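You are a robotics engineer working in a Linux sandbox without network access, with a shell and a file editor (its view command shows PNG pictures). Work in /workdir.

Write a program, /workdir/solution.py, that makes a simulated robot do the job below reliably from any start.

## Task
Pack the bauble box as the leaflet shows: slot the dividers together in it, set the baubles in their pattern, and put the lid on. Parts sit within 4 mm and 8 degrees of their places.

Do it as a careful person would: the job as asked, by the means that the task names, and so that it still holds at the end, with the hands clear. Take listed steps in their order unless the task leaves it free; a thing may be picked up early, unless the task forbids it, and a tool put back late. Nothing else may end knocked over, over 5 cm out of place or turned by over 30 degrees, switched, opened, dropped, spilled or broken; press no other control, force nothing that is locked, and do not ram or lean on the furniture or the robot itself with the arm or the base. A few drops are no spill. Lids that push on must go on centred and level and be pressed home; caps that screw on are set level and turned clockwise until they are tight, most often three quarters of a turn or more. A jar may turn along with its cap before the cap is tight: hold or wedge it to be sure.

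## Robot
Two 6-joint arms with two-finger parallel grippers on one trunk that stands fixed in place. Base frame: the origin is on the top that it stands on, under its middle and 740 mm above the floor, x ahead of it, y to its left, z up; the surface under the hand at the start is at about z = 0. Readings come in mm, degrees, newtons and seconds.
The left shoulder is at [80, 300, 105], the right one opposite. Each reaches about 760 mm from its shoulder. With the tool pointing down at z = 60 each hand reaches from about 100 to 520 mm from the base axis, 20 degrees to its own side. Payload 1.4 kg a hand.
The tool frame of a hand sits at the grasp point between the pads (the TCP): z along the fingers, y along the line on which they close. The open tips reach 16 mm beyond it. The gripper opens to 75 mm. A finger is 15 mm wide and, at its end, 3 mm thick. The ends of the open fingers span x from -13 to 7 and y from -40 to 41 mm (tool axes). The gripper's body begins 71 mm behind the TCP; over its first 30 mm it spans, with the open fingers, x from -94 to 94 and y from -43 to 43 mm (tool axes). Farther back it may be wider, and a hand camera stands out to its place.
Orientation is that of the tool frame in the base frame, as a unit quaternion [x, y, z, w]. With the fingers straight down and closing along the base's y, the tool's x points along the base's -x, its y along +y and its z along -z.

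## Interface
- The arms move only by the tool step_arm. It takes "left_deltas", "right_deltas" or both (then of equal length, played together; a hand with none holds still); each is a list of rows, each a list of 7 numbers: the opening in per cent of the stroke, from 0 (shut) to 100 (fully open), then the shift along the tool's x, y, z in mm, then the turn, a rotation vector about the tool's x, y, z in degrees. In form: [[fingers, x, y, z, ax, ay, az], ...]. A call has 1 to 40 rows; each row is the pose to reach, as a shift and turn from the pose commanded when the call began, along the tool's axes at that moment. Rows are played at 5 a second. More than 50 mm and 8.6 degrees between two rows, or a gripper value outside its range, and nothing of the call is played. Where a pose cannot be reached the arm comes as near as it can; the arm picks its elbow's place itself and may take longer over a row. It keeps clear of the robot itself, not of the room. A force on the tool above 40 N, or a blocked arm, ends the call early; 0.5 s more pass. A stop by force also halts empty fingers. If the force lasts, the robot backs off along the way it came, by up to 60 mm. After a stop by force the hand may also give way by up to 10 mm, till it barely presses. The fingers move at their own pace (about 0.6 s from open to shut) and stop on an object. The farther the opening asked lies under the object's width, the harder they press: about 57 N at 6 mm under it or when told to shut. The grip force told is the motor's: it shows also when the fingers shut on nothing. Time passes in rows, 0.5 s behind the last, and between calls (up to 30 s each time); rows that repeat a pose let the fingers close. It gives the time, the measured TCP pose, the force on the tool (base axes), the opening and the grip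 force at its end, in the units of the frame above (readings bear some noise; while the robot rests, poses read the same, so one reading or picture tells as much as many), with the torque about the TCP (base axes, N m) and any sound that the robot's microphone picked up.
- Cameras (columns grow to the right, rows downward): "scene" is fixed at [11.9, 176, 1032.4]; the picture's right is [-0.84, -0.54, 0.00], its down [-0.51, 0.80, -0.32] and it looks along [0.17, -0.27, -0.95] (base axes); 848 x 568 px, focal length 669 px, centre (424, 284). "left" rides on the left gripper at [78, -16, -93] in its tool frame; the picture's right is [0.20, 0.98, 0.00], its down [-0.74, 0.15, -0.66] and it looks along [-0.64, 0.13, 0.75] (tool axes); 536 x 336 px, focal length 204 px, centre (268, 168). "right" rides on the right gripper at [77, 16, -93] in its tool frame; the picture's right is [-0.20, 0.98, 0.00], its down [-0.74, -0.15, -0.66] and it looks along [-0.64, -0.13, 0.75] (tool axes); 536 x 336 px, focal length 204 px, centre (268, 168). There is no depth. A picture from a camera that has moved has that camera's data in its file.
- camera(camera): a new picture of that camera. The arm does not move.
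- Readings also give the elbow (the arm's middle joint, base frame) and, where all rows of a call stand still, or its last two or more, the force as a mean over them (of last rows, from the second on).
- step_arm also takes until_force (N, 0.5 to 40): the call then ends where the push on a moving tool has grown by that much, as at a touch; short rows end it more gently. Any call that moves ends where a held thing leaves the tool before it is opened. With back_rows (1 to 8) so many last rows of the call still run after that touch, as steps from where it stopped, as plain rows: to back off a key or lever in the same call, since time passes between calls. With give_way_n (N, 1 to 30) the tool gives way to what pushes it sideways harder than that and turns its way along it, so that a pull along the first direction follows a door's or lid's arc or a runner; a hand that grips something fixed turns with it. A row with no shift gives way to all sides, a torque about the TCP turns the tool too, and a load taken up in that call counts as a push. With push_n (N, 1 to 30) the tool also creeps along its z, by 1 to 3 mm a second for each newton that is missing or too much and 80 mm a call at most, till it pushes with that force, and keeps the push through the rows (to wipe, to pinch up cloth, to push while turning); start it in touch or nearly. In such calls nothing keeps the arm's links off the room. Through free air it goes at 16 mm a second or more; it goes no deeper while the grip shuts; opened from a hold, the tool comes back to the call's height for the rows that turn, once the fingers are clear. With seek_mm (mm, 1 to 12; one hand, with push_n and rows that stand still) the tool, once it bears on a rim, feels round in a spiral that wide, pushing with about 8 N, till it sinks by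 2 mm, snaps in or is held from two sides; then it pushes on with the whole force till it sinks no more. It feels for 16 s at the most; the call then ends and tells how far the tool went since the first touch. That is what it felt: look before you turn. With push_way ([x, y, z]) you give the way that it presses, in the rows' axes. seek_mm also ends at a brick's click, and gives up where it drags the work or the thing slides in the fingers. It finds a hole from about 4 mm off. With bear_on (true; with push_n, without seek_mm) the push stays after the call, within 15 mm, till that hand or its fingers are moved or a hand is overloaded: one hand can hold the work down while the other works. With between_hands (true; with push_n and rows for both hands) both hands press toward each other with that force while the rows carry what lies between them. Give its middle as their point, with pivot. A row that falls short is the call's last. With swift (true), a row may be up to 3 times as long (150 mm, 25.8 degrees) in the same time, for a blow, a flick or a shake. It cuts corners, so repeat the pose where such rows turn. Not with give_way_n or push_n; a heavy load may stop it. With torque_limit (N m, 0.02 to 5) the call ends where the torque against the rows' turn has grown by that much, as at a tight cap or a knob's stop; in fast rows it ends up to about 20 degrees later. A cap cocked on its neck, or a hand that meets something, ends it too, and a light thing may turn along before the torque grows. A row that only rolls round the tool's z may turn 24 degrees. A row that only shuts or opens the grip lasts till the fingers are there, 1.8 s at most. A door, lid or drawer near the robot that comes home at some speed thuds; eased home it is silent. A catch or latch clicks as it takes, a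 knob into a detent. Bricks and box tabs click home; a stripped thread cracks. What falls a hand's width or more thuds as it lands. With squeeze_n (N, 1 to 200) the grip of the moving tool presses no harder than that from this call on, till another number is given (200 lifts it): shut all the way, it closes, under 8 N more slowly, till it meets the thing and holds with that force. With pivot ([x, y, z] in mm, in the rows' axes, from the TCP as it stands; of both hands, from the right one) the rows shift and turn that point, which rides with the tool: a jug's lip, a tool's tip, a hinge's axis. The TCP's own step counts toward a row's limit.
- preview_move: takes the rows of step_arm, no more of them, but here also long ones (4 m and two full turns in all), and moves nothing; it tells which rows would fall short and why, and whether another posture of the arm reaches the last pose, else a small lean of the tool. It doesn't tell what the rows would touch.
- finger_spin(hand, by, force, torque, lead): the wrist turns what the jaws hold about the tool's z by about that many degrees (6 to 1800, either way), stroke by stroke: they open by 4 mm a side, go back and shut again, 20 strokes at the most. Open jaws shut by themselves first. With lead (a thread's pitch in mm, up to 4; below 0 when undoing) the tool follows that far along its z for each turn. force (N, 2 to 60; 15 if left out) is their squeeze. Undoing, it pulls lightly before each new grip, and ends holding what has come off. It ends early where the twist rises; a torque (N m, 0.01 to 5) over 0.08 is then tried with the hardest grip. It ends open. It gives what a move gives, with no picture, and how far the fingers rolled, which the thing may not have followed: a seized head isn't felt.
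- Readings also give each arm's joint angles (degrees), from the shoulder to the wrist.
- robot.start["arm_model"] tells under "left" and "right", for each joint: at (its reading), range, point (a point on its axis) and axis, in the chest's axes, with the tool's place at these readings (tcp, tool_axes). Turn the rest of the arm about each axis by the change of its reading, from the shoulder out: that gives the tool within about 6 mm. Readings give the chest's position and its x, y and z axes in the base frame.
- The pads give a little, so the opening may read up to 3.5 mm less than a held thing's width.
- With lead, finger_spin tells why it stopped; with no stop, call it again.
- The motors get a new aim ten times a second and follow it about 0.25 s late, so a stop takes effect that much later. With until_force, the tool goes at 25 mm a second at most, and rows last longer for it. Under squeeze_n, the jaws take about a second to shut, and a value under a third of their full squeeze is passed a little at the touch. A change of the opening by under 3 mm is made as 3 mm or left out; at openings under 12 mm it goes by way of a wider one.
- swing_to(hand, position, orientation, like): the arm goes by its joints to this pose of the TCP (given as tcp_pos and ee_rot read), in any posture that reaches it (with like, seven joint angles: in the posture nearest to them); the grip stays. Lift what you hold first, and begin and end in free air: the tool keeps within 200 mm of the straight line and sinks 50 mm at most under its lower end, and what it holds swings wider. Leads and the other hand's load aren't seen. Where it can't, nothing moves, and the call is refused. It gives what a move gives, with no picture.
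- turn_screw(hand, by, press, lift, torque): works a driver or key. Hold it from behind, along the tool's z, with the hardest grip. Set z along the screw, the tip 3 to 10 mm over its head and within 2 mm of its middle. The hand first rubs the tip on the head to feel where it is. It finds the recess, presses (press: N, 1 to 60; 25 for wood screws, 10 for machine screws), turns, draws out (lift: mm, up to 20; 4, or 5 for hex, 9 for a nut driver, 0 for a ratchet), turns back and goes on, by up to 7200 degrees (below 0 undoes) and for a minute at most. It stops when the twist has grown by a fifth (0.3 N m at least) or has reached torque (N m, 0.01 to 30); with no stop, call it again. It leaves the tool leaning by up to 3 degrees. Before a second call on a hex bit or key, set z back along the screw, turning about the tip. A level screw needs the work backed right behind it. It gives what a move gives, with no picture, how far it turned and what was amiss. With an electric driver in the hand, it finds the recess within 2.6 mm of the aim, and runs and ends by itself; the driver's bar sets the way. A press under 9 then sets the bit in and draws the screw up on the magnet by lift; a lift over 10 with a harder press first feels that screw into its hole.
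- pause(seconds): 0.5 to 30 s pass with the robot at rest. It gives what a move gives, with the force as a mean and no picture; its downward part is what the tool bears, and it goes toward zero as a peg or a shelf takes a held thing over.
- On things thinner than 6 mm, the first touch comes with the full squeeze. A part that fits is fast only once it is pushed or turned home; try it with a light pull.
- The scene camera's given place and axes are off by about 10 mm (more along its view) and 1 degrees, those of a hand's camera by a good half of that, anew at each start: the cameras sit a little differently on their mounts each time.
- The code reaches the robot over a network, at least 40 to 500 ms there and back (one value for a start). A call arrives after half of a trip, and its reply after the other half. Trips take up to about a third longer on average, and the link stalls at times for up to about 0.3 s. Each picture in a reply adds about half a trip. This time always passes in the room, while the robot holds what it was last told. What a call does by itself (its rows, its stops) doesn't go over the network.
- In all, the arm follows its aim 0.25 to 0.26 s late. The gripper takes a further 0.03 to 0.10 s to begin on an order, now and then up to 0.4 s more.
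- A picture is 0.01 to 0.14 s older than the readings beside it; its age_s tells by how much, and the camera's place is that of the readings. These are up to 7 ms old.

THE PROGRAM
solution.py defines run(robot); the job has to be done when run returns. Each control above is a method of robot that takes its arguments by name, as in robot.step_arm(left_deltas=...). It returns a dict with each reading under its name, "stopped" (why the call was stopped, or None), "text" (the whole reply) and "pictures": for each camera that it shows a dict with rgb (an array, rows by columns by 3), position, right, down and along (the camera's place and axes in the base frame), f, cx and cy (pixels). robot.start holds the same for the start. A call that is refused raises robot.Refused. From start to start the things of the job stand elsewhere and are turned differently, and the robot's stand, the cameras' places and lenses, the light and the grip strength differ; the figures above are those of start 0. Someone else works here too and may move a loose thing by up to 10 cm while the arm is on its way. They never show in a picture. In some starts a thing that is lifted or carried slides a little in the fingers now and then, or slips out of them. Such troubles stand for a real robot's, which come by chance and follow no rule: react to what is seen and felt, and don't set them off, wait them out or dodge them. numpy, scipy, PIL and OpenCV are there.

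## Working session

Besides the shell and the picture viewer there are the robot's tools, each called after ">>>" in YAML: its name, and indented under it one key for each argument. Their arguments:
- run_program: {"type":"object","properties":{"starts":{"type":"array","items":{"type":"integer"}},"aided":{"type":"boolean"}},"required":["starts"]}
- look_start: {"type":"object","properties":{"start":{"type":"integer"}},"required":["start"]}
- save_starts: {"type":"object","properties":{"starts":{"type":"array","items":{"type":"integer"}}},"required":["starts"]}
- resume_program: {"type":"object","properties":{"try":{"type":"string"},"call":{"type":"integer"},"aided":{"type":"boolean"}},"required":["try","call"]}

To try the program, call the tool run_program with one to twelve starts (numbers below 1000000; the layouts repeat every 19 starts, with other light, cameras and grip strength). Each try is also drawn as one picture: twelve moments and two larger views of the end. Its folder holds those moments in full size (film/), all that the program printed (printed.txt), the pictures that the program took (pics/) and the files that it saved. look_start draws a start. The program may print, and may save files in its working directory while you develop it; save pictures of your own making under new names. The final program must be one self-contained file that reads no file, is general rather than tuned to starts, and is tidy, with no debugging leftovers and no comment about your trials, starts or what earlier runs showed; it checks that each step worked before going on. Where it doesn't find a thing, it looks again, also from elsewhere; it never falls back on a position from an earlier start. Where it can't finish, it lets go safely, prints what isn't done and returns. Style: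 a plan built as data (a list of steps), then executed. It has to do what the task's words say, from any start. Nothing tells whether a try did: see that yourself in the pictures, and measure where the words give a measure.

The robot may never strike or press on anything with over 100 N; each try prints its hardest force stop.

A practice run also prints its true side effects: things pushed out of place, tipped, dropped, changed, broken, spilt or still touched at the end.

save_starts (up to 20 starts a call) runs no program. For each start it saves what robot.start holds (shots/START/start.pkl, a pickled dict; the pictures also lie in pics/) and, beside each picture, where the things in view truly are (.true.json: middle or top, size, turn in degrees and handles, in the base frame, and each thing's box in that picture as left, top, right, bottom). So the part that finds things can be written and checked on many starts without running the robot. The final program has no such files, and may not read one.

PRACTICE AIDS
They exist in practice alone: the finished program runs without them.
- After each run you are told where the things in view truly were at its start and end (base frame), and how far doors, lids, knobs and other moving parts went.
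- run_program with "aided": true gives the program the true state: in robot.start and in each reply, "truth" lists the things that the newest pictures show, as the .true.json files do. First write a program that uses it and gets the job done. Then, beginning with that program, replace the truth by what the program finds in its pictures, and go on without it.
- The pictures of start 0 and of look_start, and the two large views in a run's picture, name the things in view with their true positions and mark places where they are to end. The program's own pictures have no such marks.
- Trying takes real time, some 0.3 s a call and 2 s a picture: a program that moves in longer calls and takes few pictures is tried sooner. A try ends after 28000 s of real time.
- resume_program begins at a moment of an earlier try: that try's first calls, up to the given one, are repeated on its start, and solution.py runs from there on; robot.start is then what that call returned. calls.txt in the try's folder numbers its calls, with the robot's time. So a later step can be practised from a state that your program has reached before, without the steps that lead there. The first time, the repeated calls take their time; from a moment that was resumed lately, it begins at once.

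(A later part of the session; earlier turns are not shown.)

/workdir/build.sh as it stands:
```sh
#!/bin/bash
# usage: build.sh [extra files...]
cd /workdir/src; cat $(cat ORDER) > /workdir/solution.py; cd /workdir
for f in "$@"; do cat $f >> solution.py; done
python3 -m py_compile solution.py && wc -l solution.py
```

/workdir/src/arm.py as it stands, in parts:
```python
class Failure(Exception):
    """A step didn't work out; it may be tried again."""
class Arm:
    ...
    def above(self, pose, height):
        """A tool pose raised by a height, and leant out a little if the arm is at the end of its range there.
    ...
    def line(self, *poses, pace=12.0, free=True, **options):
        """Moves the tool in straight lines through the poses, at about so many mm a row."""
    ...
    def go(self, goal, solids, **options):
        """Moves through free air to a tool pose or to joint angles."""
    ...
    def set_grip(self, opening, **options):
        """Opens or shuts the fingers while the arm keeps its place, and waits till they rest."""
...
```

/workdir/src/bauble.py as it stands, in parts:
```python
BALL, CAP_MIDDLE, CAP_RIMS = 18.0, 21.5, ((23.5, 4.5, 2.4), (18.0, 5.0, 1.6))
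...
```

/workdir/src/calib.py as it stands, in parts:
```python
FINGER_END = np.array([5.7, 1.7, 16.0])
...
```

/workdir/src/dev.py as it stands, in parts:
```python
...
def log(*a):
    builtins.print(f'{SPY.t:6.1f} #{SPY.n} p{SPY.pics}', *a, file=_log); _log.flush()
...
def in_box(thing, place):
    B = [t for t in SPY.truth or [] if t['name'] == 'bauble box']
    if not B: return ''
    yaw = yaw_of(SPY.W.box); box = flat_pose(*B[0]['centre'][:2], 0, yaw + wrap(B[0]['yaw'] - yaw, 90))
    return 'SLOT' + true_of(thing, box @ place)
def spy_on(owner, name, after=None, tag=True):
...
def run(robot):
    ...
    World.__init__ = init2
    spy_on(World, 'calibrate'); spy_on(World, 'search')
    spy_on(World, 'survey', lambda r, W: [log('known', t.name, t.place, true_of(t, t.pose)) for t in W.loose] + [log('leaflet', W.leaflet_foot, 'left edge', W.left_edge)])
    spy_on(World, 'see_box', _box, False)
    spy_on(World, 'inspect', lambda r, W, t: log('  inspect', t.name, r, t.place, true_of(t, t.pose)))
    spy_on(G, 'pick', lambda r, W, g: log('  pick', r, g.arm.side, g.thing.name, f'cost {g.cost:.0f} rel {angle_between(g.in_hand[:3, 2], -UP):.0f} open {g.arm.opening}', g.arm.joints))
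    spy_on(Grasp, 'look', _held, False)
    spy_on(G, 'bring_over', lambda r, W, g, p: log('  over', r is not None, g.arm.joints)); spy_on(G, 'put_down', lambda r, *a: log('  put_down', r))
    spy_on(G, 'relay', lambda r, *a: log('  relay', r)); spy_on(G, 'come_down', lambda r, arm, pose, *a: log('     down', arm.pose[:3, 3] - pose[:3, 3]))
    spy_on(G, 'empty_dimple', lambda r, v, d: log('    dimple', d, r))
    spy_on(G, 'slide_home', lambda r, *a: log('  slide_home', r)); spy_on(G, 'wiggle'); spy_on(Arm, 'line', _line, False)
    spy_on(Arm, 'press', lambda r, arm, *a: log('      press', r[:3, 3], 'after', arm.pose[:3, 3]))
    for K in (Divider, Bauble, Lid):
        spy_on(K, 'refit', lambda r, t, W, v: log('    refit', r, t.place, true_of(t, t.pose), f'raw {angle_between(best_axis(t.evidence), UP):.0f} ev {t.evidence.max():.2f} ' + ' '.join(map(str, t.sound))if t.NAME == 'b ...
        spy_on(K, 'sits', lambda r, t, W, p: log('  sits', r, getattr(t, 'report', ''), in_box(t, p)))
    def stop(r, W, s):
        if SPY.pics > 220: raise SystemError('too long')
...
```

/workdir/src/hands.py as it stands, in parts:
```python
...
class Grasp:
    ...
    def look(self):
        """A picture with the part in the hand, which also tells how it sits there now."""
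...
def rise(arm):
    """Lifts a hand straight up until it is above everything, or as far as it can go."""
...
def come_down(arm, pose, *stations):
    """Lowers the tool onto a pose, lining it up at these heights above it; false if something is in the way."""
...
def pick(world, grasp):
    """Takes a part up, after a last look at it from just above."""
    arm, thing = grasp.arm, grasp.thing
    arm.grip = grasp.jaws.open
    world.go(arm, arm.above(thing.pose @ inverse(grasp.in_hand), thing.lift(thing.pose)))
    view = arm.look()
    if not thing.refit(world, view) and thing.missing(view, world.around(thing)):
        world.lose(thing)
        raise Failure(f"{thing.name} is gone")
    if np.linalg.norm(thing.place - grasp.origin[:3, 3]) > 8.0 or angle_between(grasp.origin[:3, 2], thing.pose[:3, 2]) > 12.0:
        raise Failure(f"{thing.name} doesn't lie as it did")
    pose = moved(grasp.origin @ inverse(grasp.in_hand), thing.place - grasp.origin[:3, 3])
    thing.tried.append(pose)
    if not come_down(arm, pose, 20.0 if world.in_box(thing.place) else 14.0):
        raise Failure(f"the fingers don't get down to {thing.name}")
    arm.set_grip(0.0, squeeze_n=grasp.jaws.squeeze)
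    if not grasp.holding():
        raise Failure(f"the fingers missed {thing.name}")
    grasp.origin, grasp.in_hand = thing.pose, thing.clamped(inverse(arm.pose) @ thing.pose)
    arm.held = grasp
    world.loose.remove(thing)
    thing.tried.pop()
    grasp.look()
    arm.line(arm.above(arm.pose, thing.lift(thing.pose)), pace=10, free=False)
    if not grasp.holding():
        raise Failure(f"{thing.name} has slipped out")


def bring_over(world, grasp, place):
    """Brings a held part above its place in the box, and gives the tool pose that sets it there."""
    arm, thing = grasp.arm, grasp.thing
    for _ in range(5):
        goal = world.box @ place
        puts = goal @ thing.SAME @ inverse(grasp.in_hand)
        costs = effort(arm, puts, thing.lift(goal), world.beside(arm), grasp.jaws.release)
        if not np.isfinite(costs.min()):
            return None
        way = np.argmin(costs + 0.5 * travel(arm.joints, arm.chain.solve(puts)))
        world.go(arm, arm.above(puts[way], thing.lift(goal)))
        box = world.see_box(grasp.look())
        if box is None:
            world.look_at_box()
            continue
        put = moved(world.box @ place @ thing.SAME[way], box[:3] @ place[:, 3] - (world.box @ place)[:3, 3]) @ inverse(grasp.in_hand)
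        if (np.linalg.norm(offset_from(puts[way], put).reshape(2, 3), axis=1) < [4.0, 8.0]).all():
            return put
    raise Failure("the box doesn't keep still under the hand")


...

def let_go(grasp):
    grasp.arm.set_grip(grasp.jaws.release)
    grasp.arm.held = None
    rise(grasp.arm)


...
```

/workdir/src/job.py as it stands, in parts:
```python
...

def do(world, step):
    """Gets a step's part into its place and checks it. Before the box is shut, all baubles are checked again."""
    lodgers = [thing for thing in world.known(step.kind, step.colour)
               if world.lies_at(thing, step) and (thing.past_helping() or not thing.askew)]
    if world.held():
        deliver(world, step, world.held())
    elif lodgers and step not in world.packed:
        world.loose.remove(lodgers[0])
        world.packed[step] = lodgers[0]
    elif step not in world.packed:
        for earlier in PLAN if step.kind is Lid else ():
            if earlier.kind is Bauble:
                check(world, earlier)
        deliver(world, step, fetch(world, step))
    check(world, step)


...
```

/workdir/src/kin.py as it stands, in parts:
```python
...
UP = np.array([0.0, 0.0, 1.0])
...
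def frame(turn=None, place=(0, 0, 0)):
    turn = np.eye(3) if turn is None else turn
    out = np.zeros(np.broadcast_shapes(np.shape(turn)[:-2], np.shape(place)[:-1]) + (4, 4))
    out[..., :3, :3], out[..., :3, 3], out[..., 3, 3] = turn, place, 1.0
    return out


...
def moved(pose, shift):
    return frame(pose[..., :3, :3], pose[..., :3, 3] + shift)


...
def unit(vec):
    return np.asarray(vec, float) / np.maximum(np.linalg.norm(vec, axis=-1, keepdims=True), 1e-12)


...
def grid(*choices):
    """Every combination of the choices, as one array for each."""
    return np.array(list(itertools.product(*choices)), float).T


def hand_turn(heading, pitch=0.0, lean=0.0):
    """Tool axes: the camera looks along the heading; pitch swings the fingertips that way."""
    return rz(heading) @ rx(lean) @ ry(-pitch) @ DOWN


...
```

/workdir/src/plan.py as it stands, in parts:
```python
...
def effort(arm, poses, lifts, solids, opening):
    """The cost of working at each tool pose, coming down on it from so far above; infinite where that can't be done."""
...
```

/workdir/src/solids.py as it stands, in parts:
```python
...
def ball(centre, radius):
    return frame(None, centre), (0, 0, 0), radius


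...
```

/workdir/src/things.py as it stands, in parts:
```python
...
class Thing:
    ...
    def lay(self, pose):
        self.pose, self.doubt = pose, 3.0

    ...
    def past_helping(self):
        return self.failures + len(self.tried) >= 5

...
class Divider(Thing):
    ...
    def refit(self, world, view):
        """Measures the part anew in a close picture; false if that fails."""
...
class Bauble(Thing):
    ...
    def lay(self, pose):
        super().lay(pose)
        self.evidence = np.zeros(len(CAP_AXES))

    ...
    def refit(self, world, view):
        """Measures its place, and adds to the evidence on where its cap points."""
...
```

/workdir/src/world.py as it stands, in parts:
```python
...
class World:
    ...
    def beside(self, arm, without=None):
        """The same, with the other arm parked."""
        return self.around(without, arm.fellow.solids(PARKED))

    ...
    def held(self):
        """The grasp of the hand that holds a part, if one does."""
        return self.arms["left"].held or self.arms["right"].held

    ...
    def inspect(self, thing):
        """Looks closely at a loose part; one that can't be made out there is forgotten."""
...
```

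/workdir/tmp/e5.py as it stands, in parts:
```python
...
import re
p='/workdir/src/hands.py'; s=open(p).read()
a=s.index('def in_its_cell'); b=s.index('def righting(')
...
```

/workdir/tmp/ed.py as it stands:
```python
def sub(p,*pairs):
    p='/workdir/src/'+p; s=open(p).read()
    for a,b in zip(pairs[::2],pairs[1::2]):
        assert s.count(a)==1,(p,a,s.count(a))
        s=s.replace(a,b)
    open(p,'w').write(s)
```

```bash
cd /workdir/tmp && cat > e6.py <<'E'
from ed import sub
sub('hands.py',
'''def bring_over(''','''def roll_back(world, bauble):
    """Rolls a bauble that leans in its cell toward upright, with a stroke of the shut fingertips over its ball."""
    way, turn = -unit(bauble.axis * [1, 1, 0]), hand_turn(*grid(range(0, 360, 10), (10, 20, 30)))
    starts = frame(turn, bauble.place + 2.0 * way + (BALL - 2.5) * UP - turn @ (FINGER_END * [1, 0, 1]))
    stroke = min(0.55 * bauble.tilt, 14.0) * (way - 0.2 * UP)
    costs = {arm: effort(arm, np.array([starts, moved(starts, stroke)]), 36.0, world.beside(arm, bauble), 0.0).sum(axis=0)
             + 5.0 * turn[..., 0] @ way for arm in world.arms.values()}
    arm = min(costs, key=lambda arm: costs[arm].min())
    if not np.isfinite(costs[arm].min()):
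        raise Failure(f"no hand can reach {bauble.name}")
    start, seen = starts[np.argmin(costs[arm])], bauble.place
    arm.grip = 0.0
    world.go(arm, arm.above(start, 36.0))
    bauble.refit(world, arm.look())
    start = moved(start, bauble.place - seen)
    come_down(arm, start, 12.0)
    arm.line(moved(start, stroke), pace=2, free=False)
    bauble.lay(bauble.pose)
    rise(arm)


def bring_over(''',
'''    thing.tried.append(pose)
''','''    thing.tried.append(pose)
    thing.lay(thing.pose)
''',
'''def let_go(grasp):
''','''def let_go(grasp):
    """Eases the grip, so that the pads don't flick the part, and opens it."""
    if isinstance(grasp.thing, Bauble):
        grasp.arm.set_grip(0.0, squeeze_n=2)
''')
sub('job.py',
'''def do(world, step):
    """Gets a step's part into its place and checks it. Before the box is shut, all baubles are checked again."""
''','''def right_baubles(world):
    """Rolls the baubles that lean in the box back up."""
    for bauble in [thing for thing in world.loose if isinstance(thing, Bauble) and world.in_box(thing.place)]:
        for _ in range(4):
            if bauble.past_helping() or not world.inspect(bauble) or bauble.tilt < 10.0:
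                break
            roll_back(world, bauble)
            bauble.askew = False


def do(world, step):
    """Gets a step's part into its place and checks it. Before the box is shut, all baubles are checked again."""
    if not world.held():
        right_baubles(world)
''')
sub('dev.py',"spy_on(G, 'relay',","spy_on(G, 'roll_back', lambda r, *a: log('  roll_back', r)); spy_on(G, 'relay',")
E
python3 e6.py; cd ..; ./build.sh src/dev.py
```

```text
2463 solution.py
```

>>> resume_program:
  try: "022_start20"
  call: 365
  aided: true

```text
start 20: the program ran to its end; ended at 918 s after 137 calls; force stops 0; side effects: none; picture: runs/026_start20/film.png
truly, at the start (base frame, mm): bauble box middle [302.0, 149.0, 27.0], turned -137.0 degrees; red divider middle [402.0, 393.0, 26.0], turned -90.0 degrees; red divider middle [450.0, 392.0, 26.0], turned -90.0 degrees; green divider middle [417.0, -105.0, 26.0], turned -92.0 degrees; green divider middle [465.0, -107.0, 26.0], turned -92.0 degrees; silver bauble middle [233.0, -162.0, 33.0], turned -92.0 degrees; gold bauble middle [169.0, -42.0, 21.0], turned -23.0 degrees; gold bauble middle [135.0, -190.0, 21.0], turned -173.0 degrees; gold bauble middle [357.0, -167.0, 33.0], turned -92.0 degrees; gold bauble middle [300.0, -36.0, 33.0], turned -92.0 degrees; red bauble middle [297.0, -100.0, 33.0], turned -92.0 degrees; red bauble middle [362.0, -39.0, 33.0], turned -92.0 degrees; red bauble middle [295.0, -164.0, 33.0], turned -92.0 degrees; red bauble middle [359.0, -103.0, 33.0], turned -92.0 degrees; window lid middle [272.0, 457.0, 37.0], turned -36.0 degrees; parts board middle [330.0, 393.0, 8.0], turned -90.0 degrees
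truly, at the end (base frame, mm): bauble box middle [302.0, 147.0, 27.0], turned -138.0 degrees; red divider middle [317.0, 129.0, 24.0], turned -138.0 degrees; red divider middle [286.0, 163.0, 24.0], turned -138.0 degrees; green divider middle [285.0, 131.0, 24.0], turned -48.0 degrees; green divider middle [318.0, 161.0, 24.0], turned -48.0 degrees; silver bauble middle [300.0, 148.0, 25.0], turned -50.0 degrees; gold bauble middle [268.0, 181.0, 25.0], turned 9.0 degrees; gold bauble middle [333.0, 111.0, 25.0], turned -128.0 degrees; gold bauble middle [267.0, 116.0, 25.0], turned -50.0 degrees; gold bauble middle [335.0, 178.0, 25.0], turned -70.0 degrees; red bauble middle [304.0, 212.0, 25.0], turned -51.0 degrees; red bauble middle [299.0, 81.0, 25.0], turned -80.0 degrees; red bauble middle [368.0, 145.0, 25.0], turned -62.0 degrees; red bauble middle [235.0, 150.0, 25.0], turned -61.0 degrees; window lid middle [301.0, 147.0, 58.0], turned -138.0 degrees; parts board middle [330.0, 393.0, 8.0], turned -90.0 degrees
pink lid on the box: the red bauble in the second corner doesn't sit right
The box is packed.
end t 917.4 pics 51
```

```bash
cd /workdir; wc -l src/*.py; ls runs | tail -20
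```

```text
   244 src/arm.py
   207 src/bauble.py
    85 src/box.py
   115 src/calib.py
   129 src/dev.py
    65 src/divider.py
    41 src/exp.py
   128 src/fit.py
   214 src/hands.py
   206 src/job.py
   171 src/kin.py
    35 src/lid.py
    39 src/plan.py
    23 src/probe.py
    47 src/solids.py
   303 src/things.py
    26 src/tips.py
   127 src/view.py
   322 src/world.py
  2527 total
2229_l
2231_l
2232_l
2233_l
2234_l
2235_l
2236_l
2237_l
2320_l
2420_l
2520_l
720_start3
820_start2
909_start5
910_start13
911_start0
912_start0
913_start5
916_start5
920_start11
```

```bash
cd /workdir; cat src/job.py src/hands.py
```

```text
class Step:
    """One step of the leaflet: a part, and its place in the box's frame."""

    def __init__(self, kind, colour, where, x, y, z, yaw=0.0):
        self.kind, self.colour, self.place = kind, colour, flat_pose(x, y, z, yaw)
        self.name = f"{colour} {kind.NAME} {where}"


CELLS = 2 * LANE
PLAN = [
    Step(Divider, "red", "in the first guides", 0, -LANE, BOX_FLOOR),
    Step(Divider, "red", "in the second guides", 0, LANE, BOX_FLOOR),
    Step(Divider, "green", "in the first notches", -LANE, 0, BOX_FLOOR, 90),
    Step(Divider, "green", "in the second notches", LANE, 0, BOX_FLOOR, 90),
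    Step(Bauble, "silver", "in the middle", 0, 0, IN_BOX),
    Step(Bauble, "gold", "at the first side", CELLS, 0, IN_BOX),
    Step(Bauble, "gold", "at the second side", 0, CELLS, IN_BOX),
    Step(Bauble, "gold", "at the third side", -CELLS, 0, IN_BOX),
    Step(Bauble, "gold", "at the fourth side", 0, -CELLS, IN_BOX),
    Step(Bauble, "red", "in the first corner", CELLS, CELLS, IN_BOX),
    Step(Bauble, "red", "in the second corner", -CELLS, CELLS, IN_BOX),
    Step(Bauble, "red", "in the third corner", -CELLS, -CELLS, IN_BOX),
    Step(Bauble, "red", "in the fourth corner", CELLS, -CELLS, IN_BOX),
    Step(Lid, "pink", "on the box", 0, 0, LID_SEAT),
]
TRIES = 8


def choose(world, step):
    """A loose part for a step, freshly looked at."""
    for _ in range(6):
        if not world.search(lambda: world.known(step.kind, step.colour)):
            break
        known, goal = world.known(step.kind, step.colour), apply(world.box, step.place[:3, 3])
        strays = [thing for thing in known if world.in_box(thing.place)]
        thing = min(strays or known, key=lambda thing: 1000 * thing.failures + np.linalg.norm(thing.place - goal))
        if world.inspect(thing):
            return thing
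    raise Failure(f"no {step.colour} {step.kind.NAME} is to be found")


def relay(world, bauble, goal):
    """Moves a bauble into an empty dimple, turning its cap up on the way; false if there is no such move."""
    others = [thing.place for thing in world.loose if thing is not bauble]
    dimples = [dimple for dimple in world.dimples if all(np.linalg.norm(dimple - place) > 30 for place in others)]
    for grasp, dimple in plan_relay(world, bauble, goal, dimples)[:4]:
        if np.linalg.norm(dimple - bauble.place) > 10.0:
            dimple = empty_dimple(world.look_at(dimple, (170, 200, 240)), dimple)
        if dimple is not None:
            pick(world, grasp)
            pose, _ = righting(world, grasp.arm, bauble, grasp.in_hand[:3, 2], dimple + 0.5 * UP)
            put_down(world, grasp, moved(pose, dimple + 0.5 * UP - apply(pose, grasp.in_hand[:3, 3])))
            return True
    return False


def fetch(world, step):
    """Gets a step's part into a hand that can also set it in its place."""
    thing = choose(world, step)
    for _ in range(4):
        goal = world.box @ step.place
        grasp = plan_grasp(world, thing, goal)
        awkward = step.kind is Bauble and not world.in_box(thing.place) and (grasp is None or thing.tilt > 20.0)
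        if awkward and relay(world, thing, goal):
            if not world.inspect(thing):
                break
        elif grasp is not None:
            pick(world, grasp)
            return grasp
        else:
            break
    thing.failures += 1
    raise Failure(f"no hand can take the {step.colour} {step.kind.NAME} to its place")


def deliver(world, step, grasp):
    """Sets a held part in its place, or back where it came from if that can't be done."""
    unconfirmed = None
    for _ in range(4):
        put = bring_over(world, grasp, step.place)
        if put is None:
            break
        aimed = world.box[:3, 3]
        if step.kind.set_in(grasp.arm, put):
            still = unconfirmed is not None and np.linalg.norm(aimed - unconfirmed) < 6.0
            if still or step.kind is not Divider or world.box_stays(grasp.look()):
                world.packed[step] = grasp.thing
                return let_go(grasp)
            unconfirmed = aimed
        rise(grasp.arm)
    put_back(world, grasp)
    raise Failure("it doesn't go in")


def check(world, step):
    """Looks whether a part sits in its place; if it doesn't, it counts as loose again, unless it is past helping."""
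    world.done.discard(step)
    thing = world.packed[step]
    thing.askew = not thing.sits(world, step.place)
    if thing.askew and not thing.past_helping():
        world.loose.append(world.packed.pop(step))
        thing.failures += 1
        raise Failure(f"the {step.name} doesn't sit right")
    world.done.add(step)


def right_baubles(world):
    """Rolls the baubles that lean in the box back up."""
    for bauble in [thing for thing in world.loose if isinstance(thing, Bauble) and world.in_box(thing.place)]:
        for _ in range(4):
            if bauble.past_helping() or not world.inspect(bauble) or bauble.tilt < 10.0:
                break
            roll_back(world, bauble)
            bauble.askew = False


def do(world, step):
    """Gets a step's part into its place and checks it. Before the box is shut, all baubles are checked again."""
    if not world.held():
        right_baubles(world)
    lodgers = [thing for thing in world.known(step.kind, step.colour)
               if world.lies_at(thing, step) and (thing.past_helping() or not thing.askew)]
    if world.held():
        deliver(world, step, world.held())
    elif lodgers and step not in world.packed:
        world.loose.remove(lodgers[0])
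        world.packed[step] = lodgers[0]
    elif step not in world.packed:
        for earlier in PLAN if step.kind is Lid else ():
            if earlier.kind is Bauble:
                check(world, earlier)
        deliver(world, step, fetch(world, step))
    check(world, step)


def next_step(world):
    """The first step that isn't done; but a part in the hand, or one that has fallen into the box, comes first."""
    steps = [step for step in PLAN if step not in world.done]
    for thing in [world.held().thing] if world.held() else [thing for thing in world.loose if world.in_box(thing.place)]:
        own = [step for step in steps if isinstance(thing, step.kind) and step.colour == thing.colour]
        if own and steps[0].kind is own[0].kind and steps[0] not in world.packed:
            return min(own, key=lambda step: not world.lies_at(thing, step))
    return steps[0]


def recover(world, keep_hold):
    """Gets the hands up and away, and looks for what has slipped out of them."""
    for arm in world.arms.values():
        if arm.held:
            arm.set_grip(0.0)
        if arm.held and not arm.held.holding():
            arm.held.thing.lay(arm.pose @ arm.held.in_hand)
            world.lose(arm.held.thing)
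            arm.held, world.disturbed = None, True
        if not arm.held and arm.grip == 0.0:
            arm.set_grip(max(arm.opening + 6.0, 18.0))
        rise(arm)
    if world.held() and not keep_hold:
        put_back(world, world.held())
    for arm in world.arms.values():
        if not arm.held:
            world.park(arm)
    if world.disturbed:
        world.look_at_box()
        world.search(world.all_known)
        world.disturbed = False


def work(world):
    """Works through the plan; a step that fails is tried again, from a safe posture."""
    failures, in_a_row = collections.Counter(), 0
    while len(world.boards) == 2 and len(world.done) < len(PLAN) and max(failures.values(), default=0) < TRIES:
        step = next_step(world)
        try:
            if in_a_row:
                recover(world, keep_hold=in_a_row % 3 > 0)
                step = next_step(world)
            do(world, step)
            in_a_row = 0
        except (Failure, world.robot.Refused) as trouble:
            print(f"{step.name}: {trouble}")
            failures[step], in_a_row = failures[step] + 1, in_a_row + 1


def leave(world):
    """Sets down what is still held, and takes the hands away."""
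    if world.held():
        put_back(world, world.held())
    for arm in world.arms.values():
        rise(arm)
        world.park(arm)


def run(robot):
    world = World(robot, PLAN)
    for stage in (World.survey, work, leave):
        for _ in range(3):
            try:
                stage(world)
                break
            except (Failure, robot.Refused) as trouble:
                print(trouble)
    undone = [step.name for step in PLAN if step not in world.done or world.packed[step].askew]
    print("Not done: " + "; ".join(undone) if undone else "The box is packed.")


ROUND_THE_BALL = Jaws(50.0, 46.0, 10, 30.0, 44.0)


class Grasp:
    """An arm's grasp on a part: first as planned, then as held."""

    def __init__(self, arm, thing, pose, jaws, cost):
        self.arm, self.thing, self.jaws, self.cost = arm, thing, jaws, cost
        self.in_hand, self.origin = inverse(pose) @ thing.pose, thing.pose

    def balls(self):
        return np.c_[apply(self.in_hand, self.thing.COVER[:, :3]), self.thing.COVER[:, 3]]

    def holding(self):
        return self.jaws.least < self.arm.opening < self.jaws.most

    def look(self):
        """A picture with the part in the hand, which also tells how it sits there now."""
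        view = self.arm.look()
        if not self.holding():
            raise Failure(f"{self.thing.name} has slipped out")
        self.in_hand = self.thing.in_hand(view, self.in_hand)
        view.hide(apply(view.tool @ self.in_hand, self.thing.CORNERS))
        return view


def plan_grasp(world, thing, goal):
    """The best grasp that takes a part from where it is to a goal, or None."""
    (holds, costs), grasps = thing.holds(), []
    takes, puts = (pose @ thing.SAME[:, None] @ holds for pose in (thing.pose, goal))
    jaws = thing.JAWS._replace(open=thing.JAWS.release - 2.0) if world.in_box(thing.place) else thing.JAWS
    for arm in world.arms.values():
        solids = world.beside(arm, thing)
        total = effort(arm, takes, thing.lift(thing.pose), solids, jaws.open) + costs + thing.shunned(takes)
        if np.isfinite(total.min()):
            total += effort(arm, puts, thing.lift(goal), solids, jaws.release).min(axis=0)
            grasps.append(Grasp(arm, thing, takes[np.unravel_index(np.argmin(total), total.shape)], jaws, total.min()))
    return min((grasp for grasp in grasps if np.isfinite(grasp.cost)), key=lambda grasp: grasp.cost, default=None)


def round_the_ball(world, arm, bauble, centre, opening, depths=(9.0,)):
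    """Tool poses with the fingers on both sides of a ball, so far beyond the TCP, and their costs."""
    heading, pitch, depth = grid(range(0, 360, 10), range(-45, 56, 5), depths)
    turn = hand_turn(heading, pitch)
    poses = frame(turn, centre - turn[..., 2] * depth[:, None])
    costs = effort(arm, poses, bauble.lift(frame(None, centre)), world.beside(arm, bauble), opening)
    return poses, costs + (pitch / 30) ** 2 + 2.0 * (depth - min(depths))


def righting(world, arm, bauble, caps, dimple):
    """For caps given in the tool frame, the best tool pose at a dimple and its cost, with the tilt that is left."""
    poses, costs = round_the_ball(world, arm, bauble, dimple, ROUND_THE_BALL.release)
    total = costs + 1.5 * np.degrees(np.arccos(np.clip(caps @ poses[:, 2, :3].T, -1, 1)))
    return poses[np.argmin(total, axis=-1)], total.min(axis=-1)


def plan_relay(world, bauble, goal, dimples):
    """A grasp round a bauble, and the dimple to set it into, more upright and in reach for its way to the goal."""
    start, options, jaws = bauble.pose, [], ROUND_THE_BALL
    takes = {arm: round_the_ball(world, arm, bauble, bauble.place, jaws.open, (9.0, 13.0)) for arm in world.arms.values()}
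    for dimple in dimples:
        bauble.pose = frame(None, dimple)
        onward = plan_grasp(world, bauble, goal)
        bauble.pose = start
        for arm, (poses, costs) in takes.items():
            caps = bauble.axis @ poses[:, :3, :3]
            total = costs + righting(world, arm, bauble, caps, dimple)[1] + 300.0 * ramp(np.abs(caps[:, 1]), 0.55, 1.0)
            total += bauble.shunned(poses) + (onward.cost if onward else 100.0)
            options.append((Grasp(arm, bauble, poses[np.argmin(total)], jaws, total.min()), dimple))
    return sorted((option for option in options if np.isfinite(option[0].cost)), key=lambda option: option[0].cost)


def rise(arm):
    """Lifts a hand straight up until it is above everything, or as far as it can go."""
    balls = arm.balls(arm.opening)
    wanted = ALL_BELOW + 4.0 - (apply(arm.pose, balls[:, :3])[:, 2] - balls[:, 3]).min()
    for height in np.arange(wanted, 2.0, -6.0):
        if arm.margin(arm.chain.solve(arm.above(arm.pose, height))) > 0.0:
            if not arm.line(arm.above(arm.pose, height), pace=10, free=False):
                raise Failure(f"the {arm.side} arm stopped: {arm.stopped}")
            return


def come_down(arm, pose, *stations):
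    """Lowers the tool onto a pose, lining it up at these heights above it; false if something is in the way."""
    for height in (*stations, 0.0):
        stage = arm.above(pose, height)
        arm.line(stage, pace=9 if height else 5, free=height > 12.0)
        if arm.pose[2, 3] > stage[2, 3] + 8.0:
            return False
        arm.settle(stage, *((0.8, 2.5, 3) if height else (0.9, 1.5, 2)))
    return np.linalg.norm(arm.pose[:3, 3] - pose[:3, 3]) < 5.5


def pick(world, grasp):
    """Takes a part up, after a last look at it from just above."""
    arm, thing = grasp.arm, grasp.thing
    arm.grip = grasp.jaws.open
    world.go(arm, arm.above(thing.pose @ inverse(grasp.in_hand), thing.lift(thing.pose)))
    view = arm.look()
    if not thing.refit(world, view) and thing.missing(view, world.around(thing)):
        world.lose(thing)
        raise Failure(f"{thing.name} is gone")
    if np.linalg.norm(thing.place - grasp.origin[:3, 3]) > 8.0 or angle_between(grasp.origin[:3, 2], thing.pose[:3, 2]) > 12.0:
        raise Failure(f"{thing.name} doesn't lie as it did")
    pose = moved(grasp.origin @ inverse(grasp.in_hand), thing.place - grasp.origin[:3, 3])
    thing.tried.append(pose)
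    thing.lay(thing.pose)
    if not come_down(arm, pose, 20.0 if world.in_box(thing.place) else 14.0):
        raise Failure(f"the fingers don't get down to {thing.name}")
    arm.set_grip(0.0, squeeze_n=grasp.jaws.squeeze)
    if not grasp.holding():
        raise Failure(f"the fingers missed {thing.name}")
    grasp.origin, grasp.in_hand = thing.pose, thing.clamped(inverse(arm.pose) @ thing.pose)
    arm.held = grasp
    world.loose.remove(thing)
    thing.tried.pop()
    grasp.look()
    arm.line(arm.above(arm.pose, thing.lift(thing.pose)), pace=10, free=False)
    if not grasp.holding():
        raise Failure(f"{thing.name} has slipped out")


def roll_back(world, bauble):
    """Rolls a bauble that leans in its cell toward upright, with a stroke of the shut fingertips over its ball."""
    way, turn = -unit(bauble.axis * [1, 1, 0]), hand_turn(*grid(range(0, 360, 10), (10, 20, 30)))
    starts = frame(turn, bauble.place + 2.0 * way + (BALL - 2.5) * UP - turn @ (FINGER_END * [1, 0, 1]))
    stroke = min(0.55 * bauble.tilt, 14.0) * (way - 0.2 * UP)
    costs = {arm: effort(arm, np.array([starts, moved(starts, stroke)]), 36.0, world.beside(arm, bauble), 0.0).sum(axis=0)
             + 5.0 * turn[..., 0] @ way for arm in world.arms.values()}
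    arm = min(costs, key=lambda arm: costs[arm].min())
    if not np.isfinite(costs[arm].min()):
        raise Failure(f"no hand can reach {bauble.name}")
    start, seen = starts[np.argmin(costs[arm])], bauble.place
    arm.grip = 0.0
    world.go(arm, arm.above(start, 36.0))
    bauble.refit(world, arm.look())
    start = moved(start, bauble.place - seen)
    come_down(arm, start, 12.0)
    arm.line(moved(start, stroke), pace=2, free=False)
    bauble.lay(bauble.pose)
    rise(arm)


def bring_over(world, grasp, place):
    """Brings a held part above its place in the box, and gives the tool pose that sets it there."""
    arm, thing = grasp.arm, grasp.thing
    for _ in range(5):
        goal = world.box @ place
        puts = goal @ thing.SAME @ inverse(grasp.in_hand)
        costs = effort(arm, puts, thing.lift(goal), world.beside(arm), grasp.jaws.release)
        if not np.isfinite(costs.min()):
            return None
        way = np.argmin(costs + 0.5 * travel(arm.joints, arm.chain.solve(puts)))
        world.go(arm, arm.above(puts[way], thing.lift(goal)))
        box = world.see_box(grasp.look())
        if box is None:
            world.look_at_box()
            continue
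        put = moved(world.box @ place @ thing.SAME[way], box[:3] @ place[:, 3] - (world.box @ place)[:3, 3]) @ inverse(grasp.in_hand)
        if (np.linalg.norm(offset_from(puts[way], put).reshape(2, 3), axis=1) < [4.0, 8.0]).all():
            return put
    raise Failure("the box doesn't keep still under the hand")


def wiggle(arm, pose, radius):
    """Feels round in a small circle, bearing lightly on what is in the way, and goes on down to a pose."""
    middle = moved(pose, max(arm.pose[2, 3] - 5.0 - pose[2, 3], 0.0) * UP)
    arm.line(*[moved(middle, radius * rz(angle)[:, 0]) for angle in range(0, 361, 60)], pose, pace=4, free=False)


def slide_home(arm, put, free_height, stages, force, slack):
    """Lowers a part that has to find its way in; false if it stays caught above its place."""
    arm.line(arm.above(put, free_height))
    arm.settle(arm.above(put, free_height), 0.6, 2.5, 4)
    for height in stages:
        stage = arm.above(put, height)
        arm.line(stage, pace=4, free=False)
        for radius in (1.5, 2.5, 4.0, None):
            if arm.pose[2, 3] < stage[2, 3] + 4.0:
                break
            if radius is None:
                return False
            wiggle(arm, stage, radius)
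    arm.line(put, pace=4, free=False)
    return arm.press(force)[2, 3] < put[2, 3] + slack


def let_go(grasp):
    """Eases the grip, so that the pads don't flick the part, and opens it."""
    if isinstance(grasp.thing, Bauble):
        grasp.arm.set_grip(0.0, squeeze_n=2)
    grasp.arm.set_grip(grasp.jaws.release)
    grasp.arm.held = None
    rise(grasp.arm)


def put_down(world, grasp, pose):
    """Sets a held part down outside the box, with the tool at a pose."""
    arm, thing = grasp.arm, grasp.thing
    world.go(arm, arm.above(pose, thing.lift(pose @ grasp.in_hand)))
    centre = apply(pose, grasp.in_hand[:3, 3])
    grasp.look()
    pose = moved(pose, centre - apply(pose, grasp.in_hand[:3, 3]))
    thing.set_down(arm, pose)
    thing.lay(arm.pose @ grasp.in_hand)
    world.loose.append(thing)
    let_go(grasp)


def put_back(world, grasp):
    put_down(world, grasp, grasp.origin @ inverse(grasp.in_hand))
```

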